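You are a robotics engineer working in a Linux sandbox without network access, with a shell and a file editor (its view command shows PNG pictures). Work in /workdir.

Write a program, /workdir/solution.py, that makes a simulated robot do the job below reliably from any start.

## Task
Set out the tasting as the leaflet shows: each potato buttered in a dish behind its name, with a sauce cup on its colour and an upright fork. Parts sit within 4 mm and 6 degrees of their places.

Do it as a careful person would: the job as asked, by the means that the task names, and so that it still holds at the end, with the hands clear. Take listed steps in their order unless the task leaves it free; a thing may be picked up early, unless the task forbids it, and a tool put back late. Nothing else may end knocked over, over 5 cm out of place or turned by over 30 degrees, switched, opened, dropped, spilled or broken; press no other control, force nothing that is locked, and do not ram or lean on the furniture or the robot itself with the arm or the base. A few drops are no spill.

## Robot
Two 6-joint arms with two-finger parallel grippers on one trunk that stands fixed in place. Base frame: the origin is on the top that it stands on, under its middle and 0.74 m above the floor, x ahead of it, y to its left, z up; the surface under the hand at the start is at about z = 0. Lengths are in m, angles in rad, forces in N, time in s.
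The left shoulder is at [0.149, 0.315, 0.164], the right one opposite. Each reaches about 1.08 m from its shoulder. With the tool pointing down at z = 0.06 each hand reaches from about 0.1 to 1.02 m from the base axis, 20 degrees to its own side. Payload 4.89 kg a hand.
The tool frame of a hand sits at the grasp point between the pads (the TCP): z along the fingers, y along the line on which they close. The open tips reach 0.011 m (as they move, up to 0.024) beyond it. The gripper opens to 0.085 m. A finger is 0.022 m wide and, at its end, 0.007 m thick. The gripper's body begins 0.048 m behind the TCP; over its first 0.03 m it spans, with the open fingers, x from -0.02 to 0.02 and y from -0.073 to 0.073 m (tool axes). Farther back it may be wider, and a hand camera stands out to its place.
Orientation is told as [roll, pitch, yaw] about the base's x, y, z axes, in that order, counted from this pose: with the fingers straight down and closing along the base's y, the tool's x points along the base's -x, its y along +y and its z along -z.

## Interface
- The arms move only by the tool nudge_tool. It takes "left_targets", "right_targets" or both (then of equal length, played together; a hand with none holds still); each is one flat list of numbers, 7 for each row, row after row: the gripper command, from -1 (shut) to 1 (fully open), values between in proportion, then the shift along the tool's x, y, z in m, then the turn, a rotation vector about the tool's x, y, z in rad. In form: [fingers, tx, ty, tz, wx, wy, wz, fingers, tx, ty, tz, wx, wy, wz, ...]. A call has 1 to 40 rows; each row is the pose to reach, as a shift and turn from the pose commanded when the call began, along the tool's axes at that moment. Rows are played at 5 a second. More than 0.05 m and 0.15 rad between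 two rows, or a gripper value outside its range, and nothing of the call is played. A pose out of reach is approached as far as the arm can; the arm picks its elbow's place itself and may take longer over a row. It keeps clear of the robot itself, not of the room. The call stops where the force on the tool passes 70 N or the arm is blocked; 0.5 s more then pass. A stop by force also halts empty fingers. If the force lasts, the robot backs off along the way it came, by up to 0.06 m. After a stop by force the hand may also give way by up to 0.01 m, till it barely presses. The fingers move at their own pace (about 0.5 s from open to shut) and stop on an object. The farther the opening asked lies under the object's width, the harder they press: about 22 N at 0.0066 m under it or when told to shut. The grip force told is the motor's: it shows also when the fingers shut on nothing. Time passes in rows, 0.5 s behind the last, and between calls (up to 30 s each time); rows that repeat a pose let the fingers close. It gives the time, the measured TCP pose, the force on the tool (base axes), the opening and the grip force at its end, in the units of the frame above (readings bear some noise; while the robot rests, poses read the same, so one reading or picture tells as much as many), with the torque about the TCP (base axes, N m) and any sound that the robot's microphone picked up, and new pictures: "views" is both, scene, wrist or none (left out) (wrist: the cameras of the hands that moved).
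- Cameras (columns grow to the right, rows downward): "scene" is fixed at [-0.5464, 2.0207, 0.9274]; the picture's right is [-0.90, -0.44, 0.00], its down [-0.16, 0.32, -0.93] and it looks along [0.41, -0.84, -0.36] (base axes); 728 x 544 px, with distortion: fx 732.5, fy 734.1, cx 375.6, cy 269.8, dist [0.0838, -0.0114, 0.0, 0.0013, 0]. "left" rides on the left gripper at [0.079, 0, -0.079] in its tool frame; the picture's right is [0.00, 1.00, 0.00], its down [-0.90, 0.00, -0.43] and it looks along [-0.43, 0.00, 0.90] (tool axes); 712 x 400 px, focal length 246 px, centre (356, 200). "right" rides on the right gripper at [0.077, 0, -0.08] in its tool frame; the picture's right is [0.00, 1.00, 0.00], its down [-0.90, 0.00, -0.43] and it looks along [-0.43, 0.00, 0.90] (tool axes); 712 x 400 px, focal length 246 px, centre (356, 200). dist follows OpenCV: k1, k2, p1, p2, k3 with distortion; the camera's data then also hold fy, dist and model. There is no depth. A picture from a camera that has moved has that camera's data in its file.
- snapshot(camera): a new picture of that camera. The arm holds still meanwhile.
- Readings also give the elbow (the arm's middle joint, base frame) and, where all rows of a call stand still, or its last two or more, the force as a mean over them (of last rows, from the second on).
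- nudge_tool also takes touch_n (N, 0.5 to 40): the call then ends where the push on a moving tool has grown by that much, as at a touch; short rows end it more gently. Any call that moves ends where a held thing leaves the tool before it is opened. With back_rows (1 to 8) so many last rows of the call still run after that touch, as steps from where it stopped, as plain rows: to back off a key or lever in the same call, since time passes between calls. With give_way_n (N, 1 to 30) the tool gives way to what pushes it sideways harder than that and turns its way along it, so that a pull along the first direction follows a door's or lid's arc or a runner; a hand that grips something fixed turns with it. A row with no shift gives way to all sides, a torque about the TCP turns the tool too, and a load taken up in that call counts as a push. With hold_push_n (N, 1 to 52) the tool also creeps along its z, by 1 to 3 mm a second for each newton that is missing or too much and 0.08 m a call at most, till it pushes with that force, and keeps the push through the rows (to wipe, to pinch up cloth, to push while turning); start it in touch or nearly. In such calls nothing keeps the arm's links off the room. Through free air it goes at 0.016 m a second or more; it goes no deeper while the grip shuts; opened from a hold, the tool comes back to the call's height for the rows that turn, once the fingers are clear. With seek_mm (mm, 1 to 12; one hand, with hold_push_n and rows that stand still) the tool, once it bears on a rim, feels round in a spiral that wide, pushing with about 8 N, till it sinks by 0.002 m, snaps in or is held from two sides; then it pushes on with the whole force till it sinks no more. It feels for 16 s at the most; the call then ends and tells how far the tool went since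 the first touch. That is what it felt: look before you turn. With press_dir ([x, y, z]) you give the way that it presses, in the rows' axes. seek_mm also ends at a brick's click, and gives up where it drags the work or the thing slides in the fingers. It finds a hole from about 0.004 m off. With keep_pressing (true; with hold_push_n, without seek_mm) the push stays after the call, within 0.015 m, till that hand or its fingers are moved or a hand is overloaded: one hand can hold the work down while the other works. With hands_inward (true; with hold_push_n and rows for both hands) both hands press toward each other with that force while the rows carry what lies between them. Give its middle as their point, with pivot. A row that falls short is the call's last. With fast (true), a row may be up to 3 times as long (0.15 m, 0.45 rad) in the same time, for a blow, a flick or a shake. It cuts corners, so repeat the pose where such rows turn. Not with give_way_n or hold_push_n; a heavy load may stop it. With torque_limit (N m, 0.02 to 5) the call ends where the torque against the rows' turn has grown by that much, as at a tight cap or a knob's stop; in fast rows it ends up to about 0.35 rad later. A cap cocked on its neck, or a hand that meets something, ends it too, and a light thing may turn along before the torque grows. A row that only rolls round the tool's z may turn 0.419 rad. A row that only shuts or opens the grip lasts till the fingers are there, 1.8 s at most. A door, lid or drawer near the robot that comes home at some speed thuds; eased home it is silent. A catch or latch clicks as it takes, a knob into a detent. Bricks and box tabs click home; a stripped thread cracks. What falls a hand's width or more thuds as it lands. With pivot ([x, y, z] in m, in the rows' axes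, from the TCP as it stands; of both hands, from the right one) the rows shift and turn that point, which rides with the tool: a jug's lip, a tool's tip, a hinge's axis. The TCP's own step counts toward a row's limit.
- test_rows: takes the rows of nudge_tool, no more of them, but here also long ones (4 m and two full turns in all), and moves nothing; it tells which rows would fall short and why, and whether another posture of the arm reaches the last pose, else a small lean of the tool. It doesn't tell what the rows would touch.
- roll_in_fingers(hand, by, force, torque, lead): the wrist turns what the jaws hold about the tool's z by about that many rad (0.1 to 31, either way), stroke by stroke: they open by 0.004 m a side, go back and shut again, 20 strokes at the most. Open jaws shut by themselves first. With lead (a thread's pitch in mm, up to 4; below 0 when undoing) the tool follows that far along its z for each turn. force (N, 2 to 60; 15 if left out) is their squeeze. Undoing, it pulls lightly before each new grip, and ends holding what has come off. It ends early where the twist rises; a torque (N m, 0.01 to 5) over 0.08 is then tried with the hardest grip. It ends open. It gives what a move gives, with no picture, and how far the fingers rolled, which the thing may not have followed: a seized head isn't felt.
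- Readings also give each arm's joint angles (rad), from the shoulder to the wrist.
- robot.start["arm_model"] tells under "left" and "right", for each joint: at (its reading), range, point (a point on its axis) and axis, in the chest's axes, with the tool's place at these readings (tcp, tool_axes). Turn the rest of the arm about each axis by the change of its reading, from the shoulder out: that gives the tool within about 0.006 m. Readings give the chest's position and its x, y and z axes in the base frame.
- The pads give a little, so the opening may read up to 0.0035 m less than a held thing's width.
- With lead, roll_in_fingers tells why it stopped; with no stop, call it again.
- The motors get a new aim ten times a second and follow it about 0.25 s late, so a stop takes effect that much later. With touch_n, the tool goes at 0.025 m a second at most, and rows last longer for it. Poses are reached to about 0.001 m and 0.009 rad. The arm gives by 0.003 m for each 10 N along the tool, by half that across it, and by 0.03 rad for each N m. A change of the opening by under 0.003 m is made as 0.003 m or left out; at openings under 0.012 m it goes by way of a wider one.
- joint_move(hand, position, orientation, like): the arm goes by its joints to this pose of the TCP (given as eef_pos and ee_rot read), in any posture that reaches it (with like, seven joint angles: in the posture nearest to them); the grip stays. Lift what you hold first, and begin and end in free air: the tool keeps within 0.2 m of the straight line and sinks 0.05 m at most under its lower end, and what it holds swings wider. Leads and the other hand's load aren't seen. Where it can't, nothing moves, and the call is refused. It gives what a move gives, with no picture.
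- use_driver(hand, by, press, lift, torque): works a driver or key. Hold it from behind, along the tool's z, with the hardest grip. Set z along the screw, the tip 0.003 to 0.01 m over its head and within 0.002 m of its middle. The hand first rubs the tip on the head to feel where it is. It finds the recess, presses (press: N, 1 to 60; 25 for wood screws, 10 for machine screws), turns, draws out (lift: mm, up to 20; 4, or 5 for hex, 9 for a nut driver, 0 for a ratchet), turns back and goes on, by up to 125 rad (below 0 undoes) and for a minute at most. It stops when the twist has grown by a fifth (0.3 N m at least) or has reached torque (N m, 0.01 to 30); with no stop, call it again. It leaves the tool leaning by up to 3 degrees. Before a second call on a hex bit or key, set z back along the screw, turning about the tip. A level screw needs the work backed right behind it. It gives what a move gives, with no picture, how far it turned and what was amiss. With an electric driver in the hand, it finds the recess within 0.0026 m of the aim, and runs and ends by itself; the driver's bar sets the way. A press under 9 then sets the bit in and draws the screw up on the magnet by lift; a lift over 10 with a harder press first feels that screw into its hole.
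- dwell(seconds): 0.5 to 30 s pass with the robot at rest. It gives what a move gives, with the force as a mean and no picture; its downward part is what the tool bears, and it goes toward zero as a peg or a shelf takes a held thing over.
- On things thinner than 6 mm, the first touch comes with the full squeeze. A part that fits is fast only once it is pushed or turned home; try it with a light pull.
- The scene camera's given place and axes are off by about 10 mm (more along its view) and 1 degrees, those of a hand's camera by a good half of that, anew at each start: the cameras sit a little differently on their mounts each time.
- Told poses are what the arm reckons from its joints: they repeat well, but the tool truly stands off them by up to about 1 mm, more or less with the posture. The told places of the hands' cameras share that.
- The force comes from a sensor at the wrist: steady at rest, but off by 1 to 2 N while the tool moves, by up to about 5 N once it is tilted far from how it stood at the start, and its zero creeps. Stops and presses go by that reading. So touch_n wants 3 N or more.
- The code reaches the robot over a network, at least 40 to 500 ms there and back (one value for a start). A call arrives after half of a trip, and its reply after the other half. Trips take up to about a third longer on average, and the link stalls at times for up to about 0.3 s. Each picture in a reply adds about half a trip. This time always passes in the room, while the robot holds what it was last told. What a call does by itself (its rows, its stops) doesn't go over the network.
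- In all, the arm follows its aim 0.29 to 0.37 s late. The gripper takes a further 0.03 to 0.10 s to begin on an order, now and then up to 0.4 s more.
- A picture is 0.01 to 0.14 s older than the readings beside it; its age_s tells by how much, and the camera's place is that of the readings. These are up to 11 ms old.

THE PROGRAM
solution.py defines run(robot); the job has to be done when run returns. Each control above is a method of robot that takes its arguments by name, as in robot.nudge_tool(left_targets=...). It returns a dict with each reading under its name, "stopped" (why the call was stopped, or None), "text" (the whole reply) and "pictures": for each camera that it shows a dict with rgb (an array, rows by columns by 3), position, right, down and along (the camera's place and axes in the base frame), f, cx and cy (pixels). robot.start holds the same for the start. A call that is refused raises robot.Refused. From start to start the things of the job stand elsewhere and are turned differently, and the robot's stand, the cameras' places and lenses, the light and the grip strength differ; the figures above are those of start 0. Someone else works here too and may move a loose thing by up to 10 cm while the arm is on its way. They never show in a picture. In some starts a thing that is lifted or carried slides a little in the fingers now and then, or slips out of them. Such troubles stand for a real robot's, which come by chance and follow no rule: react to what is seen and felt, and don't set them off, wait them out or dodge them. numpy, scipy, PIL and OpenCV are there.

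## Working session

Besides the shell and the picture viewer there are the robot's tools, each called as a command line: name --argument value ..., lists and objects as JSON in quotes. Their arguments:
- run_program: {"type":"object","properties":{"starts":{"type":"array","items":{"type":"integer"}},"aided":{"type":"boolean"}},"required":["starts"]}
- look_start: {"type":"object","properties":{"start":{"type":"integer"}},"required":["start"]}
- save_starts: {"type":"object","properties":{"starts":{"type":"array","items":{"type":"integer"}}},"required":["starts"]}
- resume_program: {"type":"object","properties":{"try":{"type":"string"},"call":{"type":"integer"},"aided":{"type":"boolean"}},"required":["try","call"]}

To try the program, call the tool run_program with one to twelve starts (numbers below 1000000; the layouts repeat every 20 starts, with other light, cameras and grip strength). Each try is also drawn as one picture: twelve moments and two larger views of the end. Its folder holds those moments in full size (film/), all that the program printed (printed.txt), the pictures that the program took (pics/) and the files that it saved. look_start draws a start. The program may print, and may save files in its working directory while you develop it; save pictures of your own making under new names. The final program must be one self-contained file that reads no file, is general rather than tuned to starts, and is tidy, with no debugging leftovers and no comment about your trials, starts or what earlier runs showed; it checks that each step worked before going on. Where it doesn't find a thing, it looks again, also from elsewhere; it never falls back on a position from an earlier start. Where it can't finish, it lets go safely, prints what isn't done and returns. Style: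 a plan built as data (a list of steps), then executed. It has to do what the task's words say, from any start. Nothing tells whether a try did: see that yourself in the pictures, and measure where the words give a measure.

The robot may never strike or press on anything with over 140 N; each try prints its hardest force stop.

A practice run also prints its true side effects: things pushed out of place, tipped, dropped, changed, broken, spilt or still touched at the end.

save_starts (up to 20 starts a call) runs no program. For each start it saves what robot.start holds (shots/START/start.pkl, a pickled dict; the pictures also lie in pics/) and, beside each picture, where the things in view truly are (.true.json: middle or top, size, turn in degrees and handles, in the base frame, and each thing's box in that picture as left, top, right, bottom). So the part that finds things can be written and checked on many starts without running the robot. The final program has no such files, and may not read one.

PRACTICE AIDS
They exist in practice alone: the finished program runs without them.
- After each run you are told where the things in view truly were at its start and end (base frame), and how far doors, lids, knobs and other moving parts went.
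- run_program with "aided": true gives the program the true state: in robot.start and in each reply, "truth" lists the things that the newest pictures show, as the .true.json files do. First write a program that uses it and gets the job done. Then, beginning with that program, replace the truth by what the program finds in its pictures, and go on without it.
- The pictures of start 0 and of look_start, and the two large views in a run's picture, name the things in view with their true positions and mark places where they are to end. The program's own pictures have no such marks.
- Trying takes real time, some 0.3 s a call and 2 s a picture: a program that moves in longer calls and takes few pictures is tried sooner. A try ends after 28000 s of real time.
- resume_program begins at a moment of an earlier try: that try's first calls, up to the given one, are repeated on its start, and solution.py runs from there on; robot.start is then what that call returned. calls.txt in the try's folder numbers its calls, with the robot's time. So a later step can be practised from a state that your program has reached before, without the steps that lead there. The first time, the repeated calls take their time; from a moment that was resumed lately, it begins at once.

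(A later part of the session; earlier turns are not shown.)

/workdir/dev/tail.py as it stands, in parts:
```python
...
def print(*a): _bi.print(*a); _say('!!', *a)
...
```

run_program --starts '[161,163,164,165,166,167,168,169,170,174,178,179]'

```text
start 161: the program ran to its end; ended at 1230 s after 594 calls; force stops 0; side effects: none; picture: runs/031_start161/film.png
truly, at the start (base frame, m): tasting board middle [0.348, 0.024, 0.012], turned -87.0 degrees; oval dish middle [0.263, 0.282, 0.013], turned -88.0 degrees; baked russet potato middle [0.442, -0.282, 0.021], turned 2.0 degrees; orange sauce cup middle [0.295, 0.452, 0.021], turned -90.0 degrees; oval dish middle [0.263, 0.372, 0.013], turned -93.0 degrees; baked red potato middle [0.33, -0.278, 0.021], turned -5.0 degrees; white sauce cup middle [0.439, 0.452, 0.021], turned -90.0 degrees; tasting fork middle [0.229, -0.313, 0.055], turned -92.0 degrees; oval dish middle [0.399, 0.282, 0.013], turned -91.0 degrees; baked gold potato middle [0.44, -0.363, 0.021], turned 0.0 degrees; green sauce cup middle [0.223, 0.452, 0.021], turned -90.0 degrees; tasting fork middle [0.228, -0.357, 0.055], turned -92.0 degrees; oval dish middle [0.399, 0.372, 0.013], turned -88.0 degrees; butter cube middle [0.456, -0.445, 0.013], turned -87.0 degrees; pink sauce cup middle [0.367, 0.452, 0.021], turned -90.0 degrees; tasting fork middle [0.226, -0.401, 0.055], turned -92.0 degrees
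truly, at the end (base frame, m): tasting board middle [0.348, 0.024, 0.012], turned -87.0 degrees; oval dish middle [0.375, -0.015, 0.029], turned -87.0 degrees; baked russet potato middle [0.367, 0.151, 0.042], turned 3.0 degrees; butter cube middle [0.371, 0.067, 0.062], turned -87.0 degrees; orange sauce cup middle [0.283, 0.148, 0.033], turned -86.0 degrees; tasting fork middle [0.451, -0.097, 0.055], turned -87.0 degrees; oval dish middle [0.368, 0.152, 0.029], turned -87.0 degrees; baked red potato middle [0.371, 0.067, 0.042], turned 3.0 degrees; butter cube middle [0.367, 0.151, 0.062], turned -87.0 degrees; white sauce cup middle [0.286, 0.065, 0.033], turned -87.0 degrees; tasting fork middle [0.447, -0.013, 0.055], turned -88.0 degrees; oval dish middle [0.379, -0.1, 0.029], turned -87.0 degrees; baked gold potato middle [0.374, -0.015, 0.042], turned 2.0 degrees; butter cube middle [0.375, -0.016, 0.062], turned -87.0 degrees; green sauce cup middle [0.29, -0.019, 0.033], turned -88.0 degrees; tasting fork middle [0.443, 0.071, 0.055], turned -88.0 degrees
setting out the butter cube at PURPLE: the yellow butter cube is not where it was
The tasting is set out.

start 163: the program ran to its end; ended at 995 s after 568 calls; force stops 0; side effects: none; picture: runs/031_start163/film.png
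truly, at the start (base frame, m): tasting board middle [0.331, 0.03, 0.012], turned -91.0 degrees; oval dish middle [0.285, 0.315, 0.013], turned -81.0 degrees; baked russet potato middle [0.422, -0.264, 0.021], turned 2.0 degrees; butter cube middle [0.266, -0.42, 0.013], turned -89.0 degrees; orange sauce cup middle [0.295, 0.487, 0.021], turned -83.0 degrees; tasting fork middle [0.21, -0.249, 0.055], turned -92.0 degrees; oval dish middle [0.274, 0.404, 0.013], turned -86.0 degrees; baked red potato middle [0.31, -0.259, 0.021], turned -5.0 degrees; butter cube middle [0.322, -0.423, 0.013], turned -96.0 degrees; white sauce cup middle [0.438, 0.506, 0.021], turned -83.0 degrees; tasting fork middle [0.209, -0.293, 0.055], turned -92.0 degrees; oval dish middle [0.42, 0.332, 0.013], turned -84.0 degrees; baked gold potato middle [0.419, -0.346, 0.021], turned 0.0 degrees; butter cube middle [0.378, -0.425, 0.013], turned -91.0 degrees; tasting fork middle [0.207, -0.337, 0.055], turned -92.0 degrees; oval dish middle [0.409, 0.421, 0.013], turned -81.0 degrees
truly, at the end (base frame, m): tasting board middle [0.331, 0.03, 0.012], turned -91.0 degrees; oval dish middle [0.354, -0.096, 0.029], turned -91.0 degrees; baked russet potato middle [0.358, 0.157, 0.042], turned -1.0 degrees; butter cube middle [0.357, 0.073, 0.062], turned -91.0 degrees; orange sauce cup middle [0.273, 0.158, 0.033], turned -84.0 degrees; tasting fork middle [0.426, -0.097, 0.055], turned -91.0 degrees; oval dish middle [0.357, 0.072, 0.029], turned -91.0 degrees; baked red potato middle [0.357, 0.072, 0.042], turned -1.0 degrees; butter cube middle [0.358, 0.157, 0.062], turned -91.0 degrees; white sauce cup middle [0.272, 0.073, 0.033], turned -82.0 degrees; tasting fork middle [0.427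, -0.014, 0.055], turned -91.0 degrees; oval dish middle [0.357, -0.012, 0.029], turned -92.0 degrees; baked gold potato middle [0.356, -0.011, 0.042], turned -2.0 degrees; butter cube middle [0.356, -0.01, 0.062], turned -91.0 degrees; green sauce cup middle [0.271, -0.01, 0.033], turned -83.0 degrees; tasting fork middle [0.429, 0.07, 0.055], turned -91.0 degrees
setting out the dish at RED: the white dish is not between the fingers
The tasting is set out.

start 164: the program ran to its end; ended at 1052 s after 653 calls; force stops 0; side effects: none; picture: runs/031_start164/film.png
truly, at the start (base frame, m): tasting board middle [0.322, 0.109, 0.012], turned -90.0 degrees; oval dish middle [0.267, 0.423, 0.013], turned -93.0 degrees; baked russet potato middle [0.404, -0.177, 0.021], turned 4.0 degrees; butter cube middle [0.256, -0.34, 0.013], turned -87.0 degrees; orange sauce cup middle [0.314, 0.589, 0.021], turned -95.0 degrees; tasting fork middle [0.192, -0.172, 0.055], turned -90.0 degrees; oval dish middle [0.275, 0.512, 0.013], turned -98.0 degrees; baked red potato middle [0.292, -0.177, 0.021], turned -3.0 degrees; butter cube middle [0.312, -0.34, 0.013], turned -94.0 degrees; white sauce cup middle [0.457, 0.577, 0.021], turned -95.0 degrees; tasting fork middle [0.192, -0.216, 0.055], turned -90.0 degrees; oval dish middle [0.403, 0.411, 0.013], turned -96.0 degrees; baked gold potato middle [0.405, -0.259, 0.021], turned 2.0 degrees; butter cube middle [0.368, -0.34, 0.013], turned -89.0 degrees; green sauce cup middle [0.242, 0.595, 0.021], turned -95.0 degrees; tasting fork middle [0.193, -0.26, 0.055], turned -90.0 degrees
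truly, at the end (base frame, m): tasting board middle [0.322, 0.109, 0.012], turned -90.0 degrees; oval dish middle [0.349, 0.068, 0.029], turned -89.0 degrees; baked russet potato middle [0.346, 0.235, 0.042], turned 1.0 degrees; butter cube middle [0.347, 0.067, 0.062], turned -89.0 degrees; orange sauce cup middle [0.261, 0.235, 0.033], turned -94.0 degrees; tasting fork middle [0.42, -0.017, 0.055], turned -89.0 degrees; oval dish middle [0.347, 0.236, 0.029], turned -90.0 degrees; baked red potato middle [0.347, 0.151, 0.042], turned 1.0 degrees; butter cube middle [0.346, 0.235, 0.062], turned -89.0 degrees; white sauce cup middle [0.263, 0.151, 0.033], turned -95.0 degrees; oval dish middle [0.349, -0.017, 0.029], turned -89.0 degrees; baked gold potato middle [0.349, 0.067, 0.042], turned -1.0 degrees; butter cube middle [0.347, 0.151, 0.062], turned -89.0 degrees; green sauce cup middle [0.263, 0.066, 0.033], turned -93.0 degrees; tasting fork middle [0.419, 0.152, 0.055], turned -89.0 degrees; oval dish middle [0.347, 0.152, 0.029], turned -89.0 degrees
The tasting is set out.

start 165: the program ran to its end; ended at 1059 s after 557 calls; force stops 0; side effects: none; picture: runs/031_start165/film.png
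truly, at the start (base frame, m): tasting board middle [0.353, 0.013, 0.012], turned -89.0 degrees; oval dish middle [0.263, 0.282, 0.013], turned -88.0 degrees; baked russet potato middle [0.437, -0.293, 0.021], turned 1.0 degrees; butter cube middle [0.28, -0.448, 0.013], turned -90.0 degrees; orange sauce cup middle [0.295, 0.452, 0.021], turned -90.0 degrees; tasting fork middle [0.226, -0.276, 0.055], turned -93.0 degrees; oval dish middle [0.263, 0.372, 0.013], turned -93.0 degrees; baked red potato middle [0.325, -0.287, 0.021], turned -6.0 degrees; butter cube middle [0.336, -0.451, 0.013], turned -97.0 degrees; white sauce cup middle [0.439, 0.452, 0.021], turned -90.0 degrees; oval dish middle [0.399, 0.282, 0.013], turned -91.0 degrees; baked gold potato middle [0.433, -0.375, 0.021], turned -1.0 degrees; butter cube middle [0.392, -0.454, 0.013], turned -92.0 degrees; green sauce cup middle [0.223, 0.452, 0.021], turned -90.0 degrees; oval dish middle [0.399, 0.372, 0.013], turned -88.0 degrees; baked purple potato middle [0.321, -0.369, 0.021], turned -8.0 degrees
truly, at the end (base frame, m): tasting board middle [0.353, 0.013, 0.012], turned -89.0 degrees; oval dish middle [0.379, -0.028, 0.029], turned -87.0 degrees; baked russet potato middle [0.375, 0.139, 0.042], turned 2.0 degrees; butter cube middle [0.377, 0.055, 0.062], turned -88.0 degrees; orange sauce cup middle [0.29, 0.138, 0.033], turned -88.0 degrees; tasting fork middle [0.453, -0.111, 0.055], turned -89.0 degrees; oval dish middle [0.376, 0.14, 0.029], turned -89.0 degrees; baked red potato middle [0.377, 0.055, 0.042], turned 1.0 degrees; butter cube middle [0.375, 0.139, 0.062], turned -88.0 degrees; white sauce cup middle [0.292, 0.054, 0.033], turned -88.0 degrees; tasting fork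 middle [0.451, -0.027, 0.055], turned -89.0 degrees; oval dish middle [0.381, -0.113, 0.029], turned -88.0 degrees; baked gold potato middle [0.379, -0.028, 0.042], turned 1.0 degrees; butter cube middle [0.38, -0.028, 0.062], turned -88.0 degrees; green sauce cup middle [0.294, -0.03, 0.033], turned -91.0 degrees; tasting fork middle [0.449, 0.058, 0.055], turned -88.0 degrees
setting out the dish at PURPLE: the white dish slipped out of the fingers
The tasting is set out.

start 166: the program ran to its end; ended at 1082 s after 585 calls; force stops 0; side effects: none; picture: runs/031_start166/film.png
truly, at the start (base frame, m): tasting board middle [0.356, 0.014, 0.012], turned -93.0 degrees; oval dish middle [0.284, 0.335, 0.013], turned -92.0 degrees; baked russet potato middle [0.423, -0.26, 0.021], turned 2.0 degrees; butter cube middle [0.268, -0.417, 0.013], turned -89.0 degrees; orange sauce cup middle [0.327, 0.503, 0.021], turned -94.0 degrees; tasting fork middle [0.211, -0.246, 0.055], turned -92.0 degrees; oval dish middle [0.29, 0.425, 0.013], turned -97.0 degrees; baked red potato middle [0.311, -0.256, 0.021], turned -5.0 degrees; butter cube middle [0.324, -0.419, 0.013], turned -96.0 degrees; white sauce cup middle [0.471, 0.493, 0.021], turned -94.0 degrees; tasting fork middle [0.209, -0.29, 0.055], turned -92.0 degrees; oval dish middle [0.419, 0.326, 0.013], turned -95.0 degrees; baked gold potato middle [0.42, -0.342, 0.021], turned 0.0 degrees; butter cube middle [0.38, -0.421, 0.013], turned -91.0 degrees; green sauce cup middle [0.256, 0.508, 0.021], turned -94.0 degrees; tasting fork middle [0.208, -0.334, 0.055], turned -92.0 degrees
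truly, at the end (base frame, m): tasting board middle [0.356, 0.014, 0.012], turned -93.0 degrees; oval dish middle [0.381, -0.029, 0.029], turned -93.0 degrees; baked russet potato middle [0.385, 0.138, 0.042], turned -2.0 degrees; butter cube middle [0.379, -0.029, 0.062], turned -92.0 degrees; orange sauce cup middle [0.302, 0.143, 0.033], turned -97.0 degrees; tasting fork middle [0.447, -0.117, 0.055], turned -92.0 degrees; oval dish middle [0.386, 0.138, 0.029], turned -92.0 degrees; baked red potato middle [0.384, 0.055, 0.042], turned -2.0 degrees; butter cube middle [0.385, 0.139, 0.062], turned -92.0 degrees; white sauce cup middle [0.298, 0.059, 0.033], turned -98.0 degrees; tasting fork middle [0.451, -0.032, 0.055], turned -92.0 degrees; oval dish middle [0.376, -0.113, 0.029], turned -93.0 degrees; baked gold potato middle [0.381, -0.03, 0.042], turned -3.0 degrees; butter cube middle [0.382, 0.055, 0.062], turned -92.0 degrees; green sauce cup middle [0.294, -0.025, 0.033], turned -95.0 degrees; tasting fork middle [0.454, 0.052, 0.055], turned -92.0 degrees
setting out the potato at PURPLE: the purple potato slipped out of the fingers
The tasting is set out.

start 167: the program ran to its end; ended at 931 s after 555 calls; force stops 0; side effects: none; picture: runs/031_start167/film.png
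truly, at the start (base frame, m): tasting board middle [0.326, 0.023, 0.012], turned -91.0 degrees; oval dish middle [0.263, 0.282, 0.013], turned -88.0 degrees; baked russet potato middle [0.408, -0.23, 0.021], turned 8.0 degrees; butter cube middle [0.27, -0.403, 0.013], turned -83.0 degrees; orange sauce cup middle [0.295, 0.452, 0.021], turned -90.0 degrees; tasting fork middle [0.196, -0.238, 0.055], turned -86.0 degrees; oval dish middle [0.263, 0.372, 0.013], turned -93.0 degrees; baked red potato middle [0.296, -0.237, 0.021], turned 1.0 degrees; butter cube middle [0.326, -0.399, 0.013], turned -90.0 degrees; white sauce cup middle [0.439, 0.452, 0.021], turned -90.0 degrees; tasting fork middle [0.198, -0.282, 0.055], turned -86.0 degrees; oval dish middle [0.399, 0.282, 0.013], turned -91.0 degrees; baked gold potato middle [0.413, -0.312, 0.021], turned 6.0 degrees; butter cube middle [0.381, -0.395, 0.013], turned -85.0 degrees; green sauce cup middle [0.223, 0.452, 0.021], turned -90.0 degrees; tasting fork middle [0.201, -0.326, 0.055], turned -86.0 degrees
truly, at the end (base frame, m): tasting board middle [0.326, 0.023, 0.012], turned -91.0 degrees; oval dish middle [0.348, -0.104, 0.029], turned -90.0 degrees; baked russet potato middle [0.351, 0.149, 0.042], turned 0.0 degrees; butter cube middle [0.349, -0.103, 0.062], turned -90.0 degrees; orange sauce cup middle [0.268, 0.149, 0.033], turned -90.0 degrees; tasting fork middle [0.422, -0.104, 0.055], turned -90.0 degrees; oval dish middle [0.352, 0.064, 0.029], turned -90.0 degrees; baked red potato middle [0.351, 0.064, 0.042], turned 0.0 degrees; butter cube middle [0.352, 0.065, 0.062], turned -91.0 degrees; white sauce cup middle [0.266, 0.066, 0.033], turned -87.0 degrees; tasting fork middle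 [0.423, -0.021, 0.055], turned -91.0 degrees; oval dish middle [0.351, -0.02, 0.029], turned -90.0 degrees; baked gold potato middle [0.351, -0.02, 0.042], turned -1.0 degrees; butter cube middle [0.352, 0.15, 0.062], turned -91.0 degrees; green sauce cup middle [0.265, -0.018, 0.033], turned -91.0 degrees; tasting fork middle [0.423, 0.064, 0.055], turned -90.0 degrees
setting out the sauce cup at RED: the white sauce cup is not where it was
The tasting is set out.

start 168: the program ran to its end; ended at 1021 s after 549 calls; force stops 0; side effects: none; picture: runs/031_start168/film.png
truly, at the start (base frame, m): tasting board middle [0.327, 0.012, 0.012], turned -89.0 degrees; oval dish middle [0.283, 0.328, 0.013], turned -90.0 degrees; baked russet potato middle [0.432, -0.271, 0.021], turned 4.0 degrees; butter cube middle [0.283, -0.434, 0.013], turned -87.0 degrees; orange sauce cup middle [0.322, 0.497, 0.021], turned -92.0 degrees; tasting fork middle [0.22, -0.264, 0.055], turned -90.0 degrees; oval dish middle [0.287, 0.418, 0.013], turned -95.0 degrees; baked red potato middle [0.32, -0.271, 0.021], turned -3.0 degrees; butter cube middle [0.339, -0.434, 0.013], turned -94.0 degrees; white sauce cup middle [0.466, 0.491, 0.021], turned -92.0 degrees; tasting fork middle [0.22, -0.308, 0.055], turned -90.0 degrees; oval dish middle [0.419, 0.323, 0.013], turned -93.0 degrees; baked gold potato middle [0.433, -0.353, 0.021], turned 2.0 degrees; butter cube middle [0.395, -0.434, 0.013], turned -89.0 degrees; green sauce cup middle [0.251, 0.5, 0.021], turned -92.0 degrees; tasting fork middle [0.22, -0.352, 0.055], turned -90.0 degrees
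truly, at the end (base frame, m): tasting board middle [0.327, 0.012, 0.012], turned -89.0 degrees; oval dish middle [0.354, -0.114, 0.029], turned -89.0 degrees; baked russet potato middle [0.35, 0.138, 0.042], turned 1.0 degrees; butter cube middle [0.35, 0.054, 0.062], turned -89.0 degrees; orange sauce cup middle [0.265, 0.137, 0.033], turned -88.0 degrees; tasting fork middle [0.426, -0.112, 0.055], turned -89.0 degrees; oval dish middle [0.352, 0.055, 0.029], turned -89.0 degrees; baked red potato middle [0.351, 0.055, 0.042], turned 1.0 degrees; butter cube middle [0.348, 0.138, 0.062], turned -89.0 degrees; white sauce cup middle [0.266, 0.054, 0.033], turned -91.0 degrees; tasting fork middle [0.424, -0.028, 0.055], turned -89.0 degrees; oval dish middle [0.352, -0.029, 0.029], turned -89.0 degrees; baked gold potato middle [0.353, -0.03, 0.042], turned 2.0 degrees; butter cube middle [0.353, -0.029, 0.062], turned -89.0 degrees; green sauce cup middle [0.267, -0.03, 0.033], turned -62.0 degrees; tasting fork middle [0.422, 0.056, 0.055], turned -89.0 degrees
setting out the sauce cup at GOLD: something near the green sauce cup is not where it was
The tasting is set out.

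start 169: the program ran to its end; ended at 998 s after 570 calls; force stops 0; side effects: none; picture: runs/031_start169/film.png
truly, at the start (base frame, m): tasting board middle [0.346, -0.024, 0.012], turned -87.0 degrees; oval dish middle [0.256, 0.279, 0.013], turned -94.0 degrees; baked russet potato middle [0.414, -0.31, 0.021], turned 4.0 degrees; butter cube middle [0.266, -0.474, 0.013], turned -87.0 degrees; orange sauce cup middle [0.306, 0.444, 0.021], turned -96.0 degrees; oval dish middle [0.266, 0.368, 0.013], turned -99.0 degrees; baked red potato middle [0.302, -0.311, 0.021], turned -3.0 degrees; butter cube middle [0.322, -0.473, 0.013], turned -94.0 degrees; white sauce cup middle [0.449, 0.429, 0.021], turned -96.0 degrees; oval dish middle [0.391, 0.264, 0.013], turned -97.0 degrees; baked gold potato middle [0.415, -0.392, 0.021], turned 2.0 degrees; butter cube middle [0.378, -0.473, 0.013], turned -89.0 degrees; green sauce cup middle [0.234, 0.452, 0.021], turned -96.0 degrees; oval dish middle [0.401, 0.354, 0.013], turned -94.0 degrees; baked purple potato middle [0.302, -0.393, 0.021], turned -5.0 degrees; butter cube middle [0.434, -0.473, 0.013], turned -85.0 degrees
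truly, at the end (base frame, m): tasting board middle [0.346, -0.024, 0.012], turned -87.0 degrees; oval dish middle [0.374, -0.064, 0.029], turned -88.0 degrees; baked russet potato middle [0.366, 0.103, 0.042], turned 3.0 degrees; butter cube middle [0.373, -0.065, 0.062], turned -87.0 degrees; orange sauce cup middle [0.28, 0.1, 0.033], turned -94.0 degrees; tasting fork middle [0.449, -0.144, 0.055], turned -88.0 degrees; oval dish middle [0.364, 0.104, 0.029], turned -88.0 degrees; baked red potato middle [0.37, 0.019, 0.042], turned 3.0 degrees; butter cube middle [0.365, 0.103, 0.062], turned -88.0 degrees; white sauce cup middle [0.285, 0.015, 0.033], turned -94.0 degrees; tasting fork middle [0.444, -0.062, 0.055], turned -87.0 degrees; oval dish middle [0.377, -0.148, 0.029], turned -87.0 degrees; baked gold potato middle [0.374, -0.065, 0.042], turned 3.0 degrees; butter cube middle [0.369, 0.019, 0.062], turned -87.0 degrees; green sauce cup middle [0.288, -0.068, 0.033], turned -94.0 degrees; tasting fork middle [0.44, 0.023, 0.055], turned -88.0 degrees
The tasting is set out.

start 170: the program ran to its end; ended at 1060 s after 541 calls; force stops 0; side effects: none; picture: runs/031_start170/film.png
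truly, at the start (base frame, m): tasting board middle [0.334, 0.018, 0.012], turned -90.0 degrees; oval dish middle [0.271, 0.326, 0.013], turned -94.0 degrees; baked russet potato middle [0.415, -0.269, 0.021], turned -4.0 degrees; butter cube middle [0.245, -0.41, 0.013], turned -95.0 degrees; orange sauce cup middle [0.321, 0.492, 0.021], turned -96.0 degrees; tasting fork middle [0.206, -0.234, 0.055], turned -98.0 degrees; oval dish middle [0.28, 0.416, 0.013], turned -99.0 degrees; baked red potato middle [0.304, -0.254, 0.021], turned -11.0 degrees; butter cube middle [0.301, -0.418, 0.013], turned -102.0 degrees; white sauce cup middle [0.464, 0.477, 0.021], turned -96.0 degrees; tasting fork middle [0.2, -0.278, 0.055], turned -98.0 degrees; oval dish middle [0.406, 0.312, 0.013], turned -97.0 degrees; baked gold potato middle [0.404, -0.35, 0.021], turned -6.0 degrees; butter cube middle [0.356, -0.425, 0.013], turned -97.0 degrees; green sauce cup middle [0.249, 0.5, 0.021], turned -96.0 degrees; oval dish middle [0.416, 0.402, 0.013], turned -94.0 degrees
truly, at the end (base frame, m): tasting board middle [0.334, 0.018, 0.012], turned -90.0 degrees; oval dish middle [0.359, -0.023, 0.029], turned -91.0 degrees; baked russet potato middle [0.361, 0.144, 0.042], turned 0.0 degrees; butter cube middle [0.358, 0.061, 0.062], turned -91.0 degrees; orange sauce cup middle [0.275, 0.145, 0.033], turned -97.0 degrees; tasting fork middle [0.43, -0.108, 0.055], turned -91.0 degrees; oval dish middle [0.36, 0.144, 0.029], turned -91.0 degrees; baked red potato middle [0.359, 0.061, 0.042], turned 1.0 degrees; butter cube middle [0.36, 0.145, 0.062], turned -91.0 degrees; white sauce cup middle [0.274, 0.06, 0.033], turned -98.0 degrees; tasting fork middle [0.43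, -0.025, 0.055], turned -90.0 degrees; oval dish middle [0.359, -0.108, 0.029], turned -91.0 degrees; baked gold potato middle [0.359, -0.023, 0.042], turned 0.0 degrees; butter cube middle [0.358, -0.023, 0.062], turned -91.0 degrees; green sauce cup middle [0.274, -0.024, 0.033], turned -96.0 degrees; tasting fork middle [0.431, 0.06, 0.055], turned -90.0 degrees
The tasting is set out.

start 174: the program ran to its end; ended at 938 s after 544 calls; force stops 0; side effects: none; picture: runs/031_start174/film.png
truly, at the start (base frame, m): tasting board middle [0.343, 0.022, 0.012], turned -95.0 degrees; oval dish middle [0.248, 0.327, 0.013], turned -93.0 degrees; baked russet potato middle [0.426, -0.284, 0.021], turned 2.0 degrees; butter cube middle [0.271, -0.441, 0.013], turned -89.0 degrees; orange sauce cup middle [0.295, 0.494, 0.021], turned -95.0 degrees; tasting fork middle [0.214, -0.269, 0.055], turned -92.0 degrees; oval dish middle [0.256, 0.417, 0.013], turned -98.0 degrees; baked red potato middle [0.314, -0.279, 0.021], turned -5.0 degrees; butter cube middle [0.327, -0.443, 0.013], turned -96.0 degrees; white sauce cup middle [0.439, 0.481, 0.021], turned -95.0 degrees; tasting fork middle [0.213, -0.313, 0.055], turned -92.0 degrees; oval dish middle [0.384, 0.315, 0.013], turned -96.0 degrees; baked gold potato middle [0.423, -0.366, 0.021], turned 0.0 degrees; butter cube middle [0.383, -0.445, 0.013], turned -91.0 degrees; tasting fork middle [0.211, -0.357, 0.055], turned -92.0 degrees; oval dish middle [0.392, 0.405, 0.013], turned -93.0 degrees
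truly, at the end (base frame, m): tasting board middle [0.343, 0.022, 0.012], turned -95.0 degrees; oval dish middle [0.364, -0.022, 0.029], turned -95.0 degrees; baked russet potato middle [0.378, 0.145, 0.042], turned -4.0 degrees; butter cube middle [0.371, 0.062, 0.062], turned -95.0 degrees; orange sauce cup middle [0.294, 0.152, 0.033], turned -99.0 degrees; tasting fork middle [0.429, -0.113, 0.055], turned -95.0 degrees; oval dish middle [0.378, 0.145, 0.029], turned -94.0 degrees; baked red potato middle [0.372, 0.061, 0.042], turned -5.0 degrees; butter cube middle [0.379, 0.146, 0.062], turned -95.0 degrees; white sauce cup middle [0.287, 0.068, 0.033], turned -99.0 degrees; tasting fork middle [0.436, -0.028, 0.055], turned -94.0 degrees; oval dish middle [0.358, -0.106, 0.029], turned -96.0 degrees; baked gold potato middle [0.364, -0.022, 0.042], turned -5.0 degrees; butter cube middle [0.364, -0.021, 0.062], turned -95.0 degrees; green sauce cup middle [0.278, -0.015, 0.033], turned -129.0 degrees; tasting fork middle [0.442, 0.054, 0.055], turned -95.0 degrees
The tasting is set out.

start 178: the program ran to its end; ended at 1101 s after 679 calls; force stops 0; side effects: none; picture: runs/031_start178/film.png
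truly, at the start (base frame, m): tasting board middle [0.324, 0.118, 0.012], turned -90.0 degrees; oval dish middle [0.266, 0.424, 0.013], turned -86.0 degrees; baked russet potato middle [0.433, -0.174, 0.021], turned 2.0 degrees; butter cube middle [0.277, -0.331, 0.013], turned -89.0 degrees; orange sauce cup middle [0.292, 0.595, 0.021], turned -88.0 degrees; tasting fork middle [0.221, -0.16, 0.055], turned -92.0 degrees; oval dish middle [0.263, 0.513, 0.013], turned -91.0 degrees; baked red potato middle [0.321, -0.17, 0.021], turned -5.0 degrees; butter cube middle [0.333, -0.333, 0.013], turned -96.0 degrees; white sauce cup middle [0.436, 0.6, 0.021], turned -88.0 degrees; tasting fork middle [0.219, -0.204, 0.055], turned -92.0 degrees; oval dish middle [0.402, 0.428, 0.013], turned -89.0 degrees; baked gold potato middle [0.43, -0.256, 0.021], turned 0.0 degrees; butter cube middle [0.389, -0.335, 0.013], turned -91.0 degrees; tasting fork middle [0.218, -0.248, 0.055], turned -92.0 degrees; oval dish middle [0.399, 0.518, 0.013], turned -86.0 degrees
truly, at the end (base frame, m): tasting board middle [0.324, 0.118, 0.012], turned -90.0 degrees; oval dish middle [0.349, -0.008, 0.029], turned -90.0 degrees; baked russet potato middle [0.347, 0.243, 0.042], turned 2.0 degrees; butter cube middle [0.347, 0.244, 0.062], turned -89.0 degrees; orange sauce cup middle [0.264, 0.243, 0.033], turned -89.0 degrees; tasting fork middle [0.422, -0.007, 0.055], turned -90.0 degrees; oval dish middle [0.349, 0.16, 0.029], turned -90.0 degrees; baked red potato middle [0.349, 0.159, 0.042], turned 0.0 degrees; butter cube middle [0.348, 0.159, 0.062], turned -90.0 degrees; white sauce cup middle [0.263, 0.16, 0.033], turned -87.0 degrees; tasting fork middle [0.421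, 0.076, 0.055], turned -89.0 degrees; oval dish middle [0.35, 0.076, 0.029], turned -90.0 degrees; baked gold potato middle [0.348, 0.076, 0.042], turned 1.0 degrees; butter cube middle [0.349, 0.075, 0.062], turned -90.0 degrees; green sauce cup middle [0.264, 0.075, 0.033], turned -88.0 degrees; tasting fork middle [0.421, 0.16, 0.055], turned -90.0 degrees
setting out the potato at RED: the red potato is not seen where it was put
setting out the potato at GOLD: the gold potato is not where it was
The tasting is set out.

start 179: the program ran to its end; ended at 1160 s after 548 calls; force stops 0; side effects: none; picture: runs/031_start179/film.png
truly, at the start (base frame, m): tasting board middle [0.335, 0.025, 0.012], turned -93.0 degrees; oval dish middle [0.263, 0.282, 0.013], turned -88.0 degrees; baked russet potato middle [0.445, -0.285, 0.021], turned -2.0 degrees; butter cube middle [0.279, -0.432, 0.013], turned -93.0 degrees; orange sauce cup middle [0.295, 0.452, 0.021], turned -90.0 degrees; tasting fork middle [0.234, -0.257, 0.055], turned -96.0 degrees; oval dish middle [0.263, 0.372, 0.013], turned -93.0 degrees; baked red potato middle [0.333, -0.274, 0.021], turned -9.0 degrees; butter cube middle [0.335, -0.438, 0.013], turned -100.0 degrees; white sauce cup middle [0.439, 0.452, 0.021], turned -90.0 degrees; tasting fork middle [0.23, -0.301, 0.055], turned -96.0 degrees; oval dish middle [0.399, 0.282, 0.013], turned -91.0 degrees; baked gold potato middle [0.436, -0.367, 0.021], turned -4.0 degrees; butter cube middle [0.391, -0.443, 0.013], turned -95.0 degrees; tasting fork middle [0.225, -0.345, 0.055], turned -96.0 degrees; oval dish middle [0.399, 0.372, 0.013], turned -88.0 degrees
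truly, at the end (base frame, m): tasting board middle [0.335, 0.025, 0.012], turned -93.0 degrees; oval dish middle [0.358, -0.018, 0.029], turned -93.0 degrees; baked russet potato middle [0.366, 0.148, 0.042], turned -3.0 degrees; butter cube middle [0.367, 0.15, 0.062], turned -92.0 degrees; orange sauce cup middle [0.282, 0.155, 0.033], turned -93.0 degrees; tasting fork middle [0.426, -0.105, 0.055], turned -93.0 degrees; oval dish middle [0.366, 0.15, 0.029], turned -93.0 degrees; baked red potato middle [0.363, 0.066, 0.042], turned -2.0 degrees; butter cube middle [0.362, 0.066, 0.062], turned -93.0 degrees; white sauce cup middle [0.277, 0.07, 0.033], turned -93.0 degrees; tasting fork middle [0.43, -0.021, 0.055], turned -93.0 degrees; oval dish middle [0.354, -0.102, 0.029], turned -93.0 degrees; baked gold potato middle [0.358, -0.018, 0.042], turned -3.0 degrees; butter cube middle [0.359, -0.018, 0.062], turned -92.0 degrees; green sauce cup middle [0.273, -0.014, 0.033], turned -93.0 degrees; tasting fork middle [0.434, 0.062, 0.055], turned -93.0 degrees
The tasting is set out.
```

```bash
cd /workdir && md5sum solution.py && wc -l solution.py && ls -d runs/031_* && python3 - <<'E'
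import glob, numpy as np, cv2
ds=sorted(d for d in glob.glob('runs/031_*') if not d.endswith('.png'))
B=[];F=[]
for d in ds:
    p=sorted(glob.glob(d+'/pics/*.png'))
    if not p: continue
    b=cv2.imread(p[-2])[50:310,165:545].copy()
    f=cv2.imread(p[-5])[110:230,110:610].copy()
    b=cv2.resize(b,None,fx=1.4,fy=1.4,interpolation=cv2.INTER_CUBIC)
    f=cv2.resize(f,None,fx=1.4,fy=1.4,interpolation=cv2.INTER_CUBIC)
    for im in (b,f): cv2.putText(im,d.split('/')[-1],(4,16),0,0.55,(0,0,255),2)
    B.append(b);F.append(f)
print(len(B))
cv2.imwrite('/tmp/final_board.png',np.vstack([np.hstack(B[i:i+3]) for i in range(0,12,3)]))
cv2.imwrite('/tmp/final_forks.png',np.vstack([np.hstack(F[i:i+2]) for i in range(0,12,2)]))
E
```

```text
c3b989221b727cea8fcd5989aace9b59  solution.py
1695 solution.py
runs/031_start161
runs/031_start163
runs/031_start164
runs/031_start165
runs/031_start166
runs/031_start167
runs/031_start168
runs/031_start169
runs/031_start170
runs/031_start174
runs/031_start178
runs/031_start179
12
```

View /tmp/final_board.png

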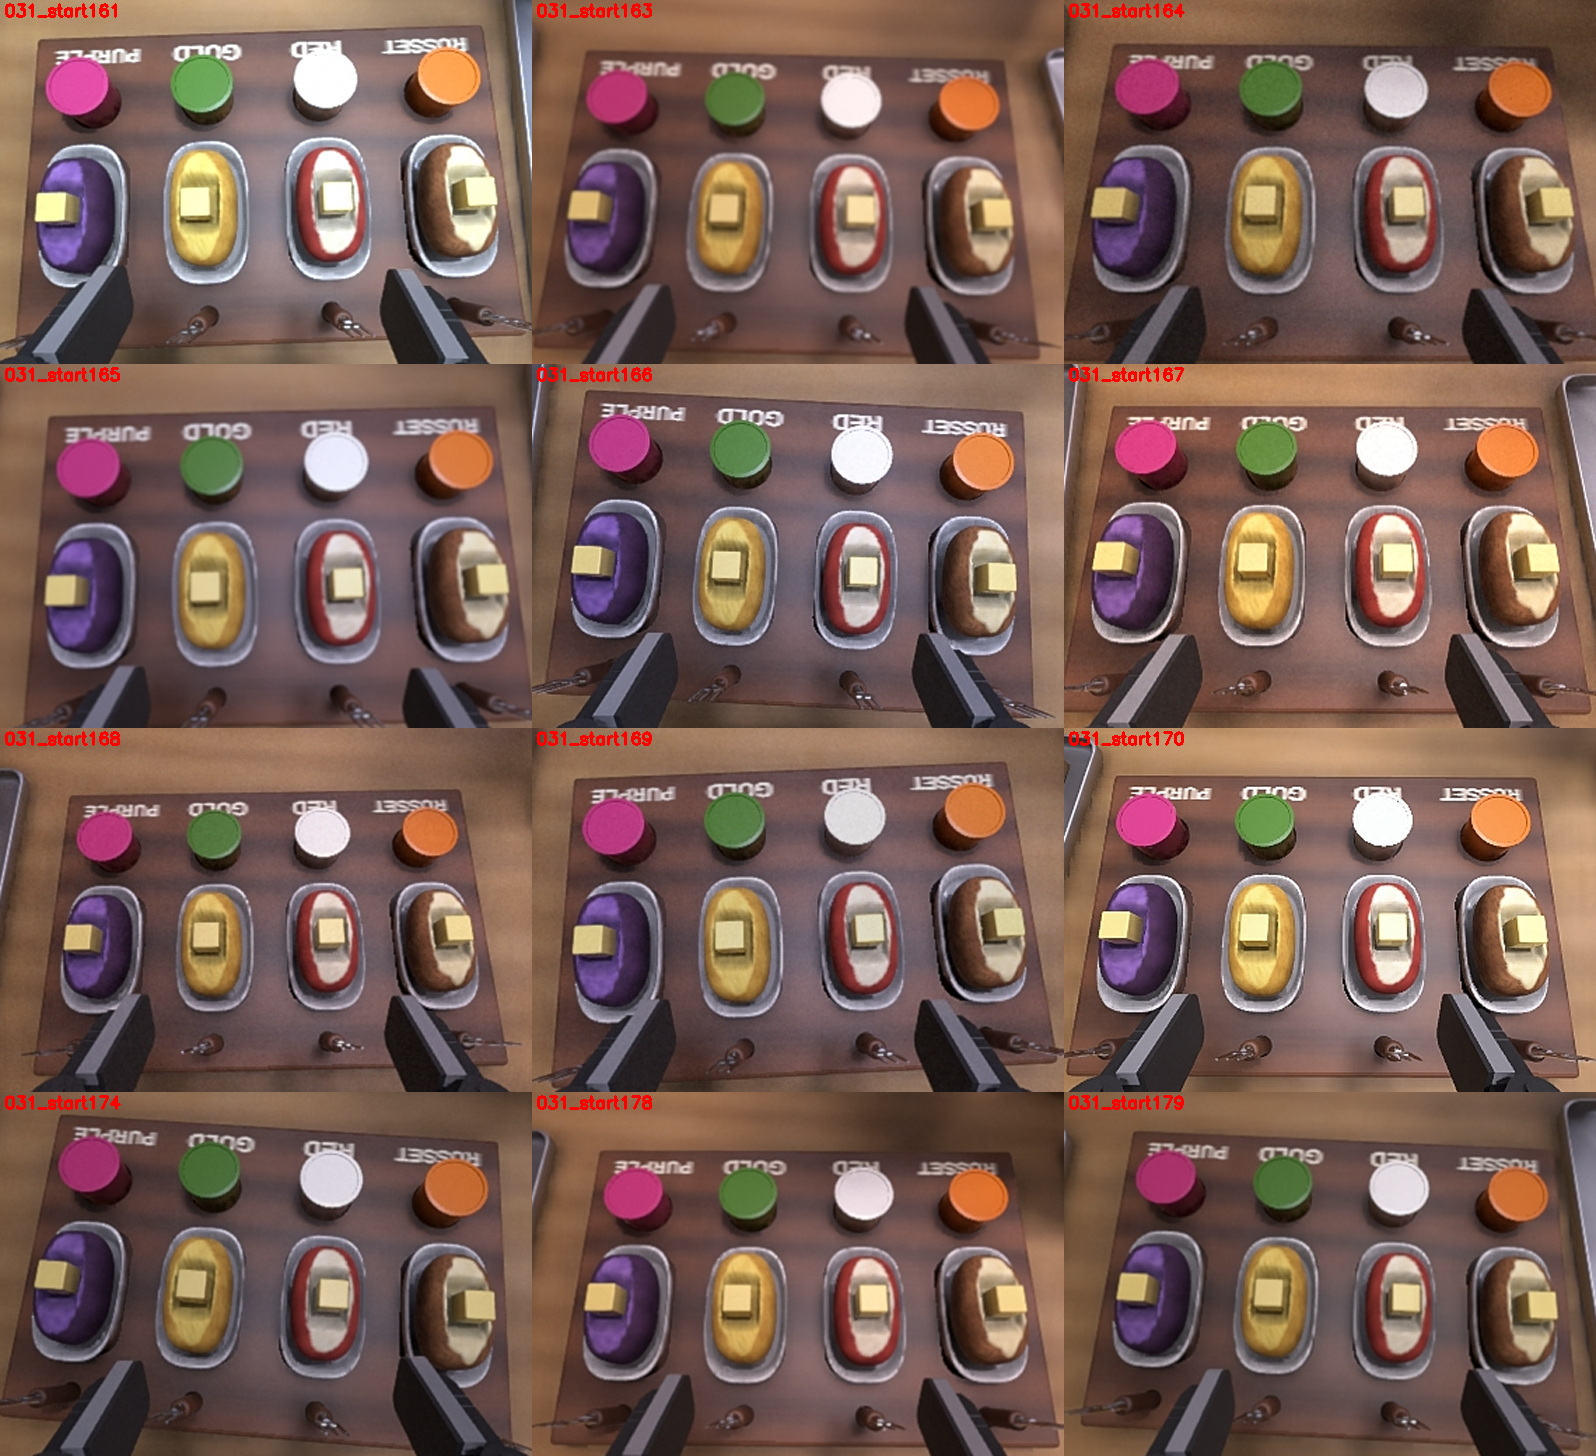

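View /tmp/final_forks.png

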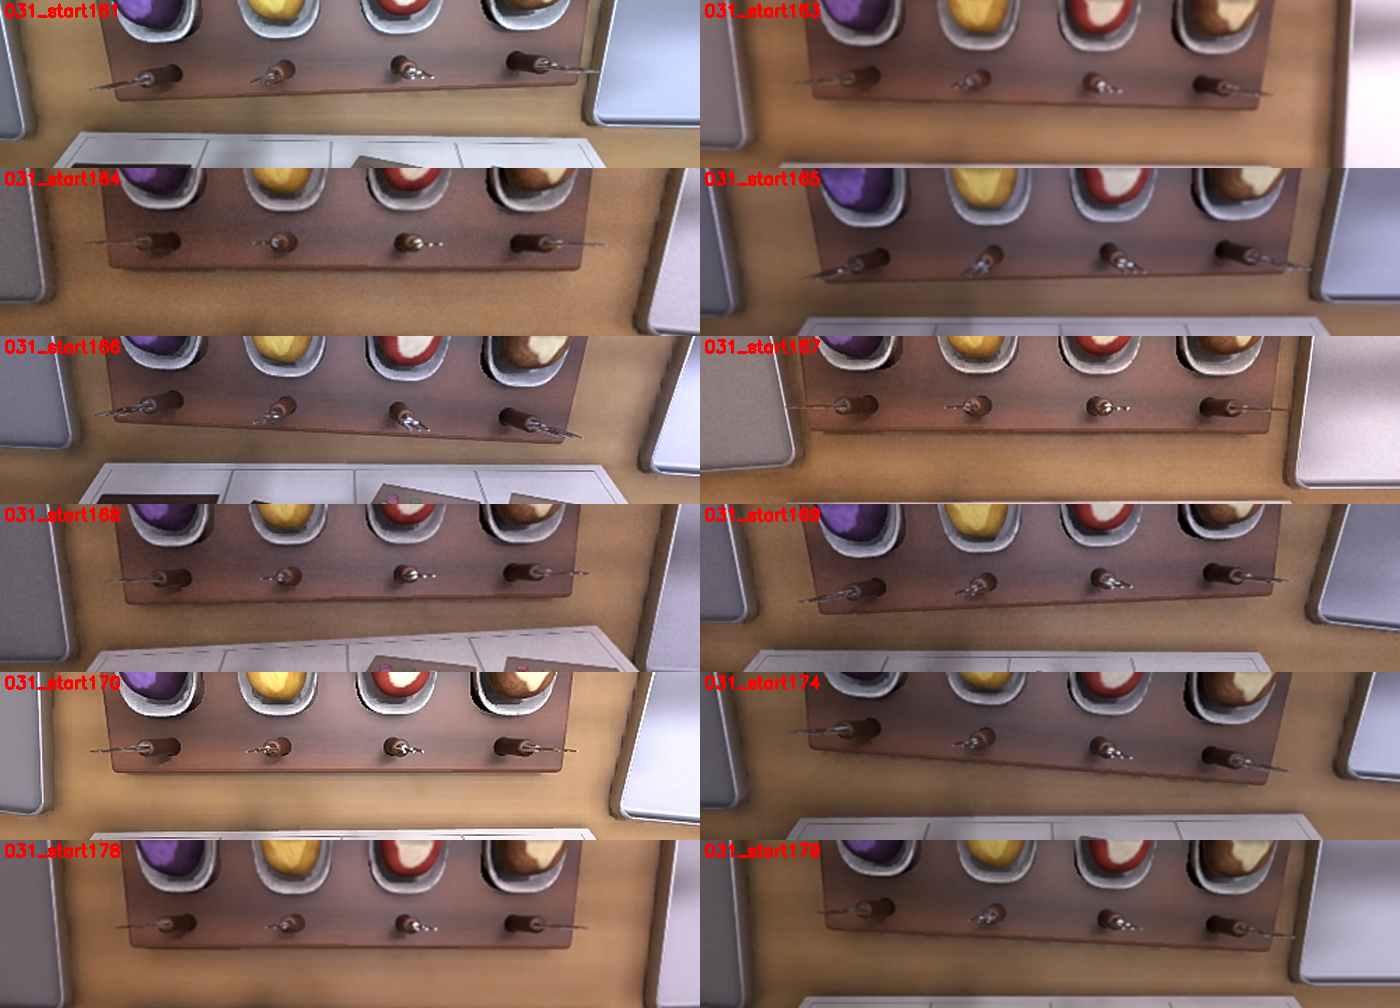

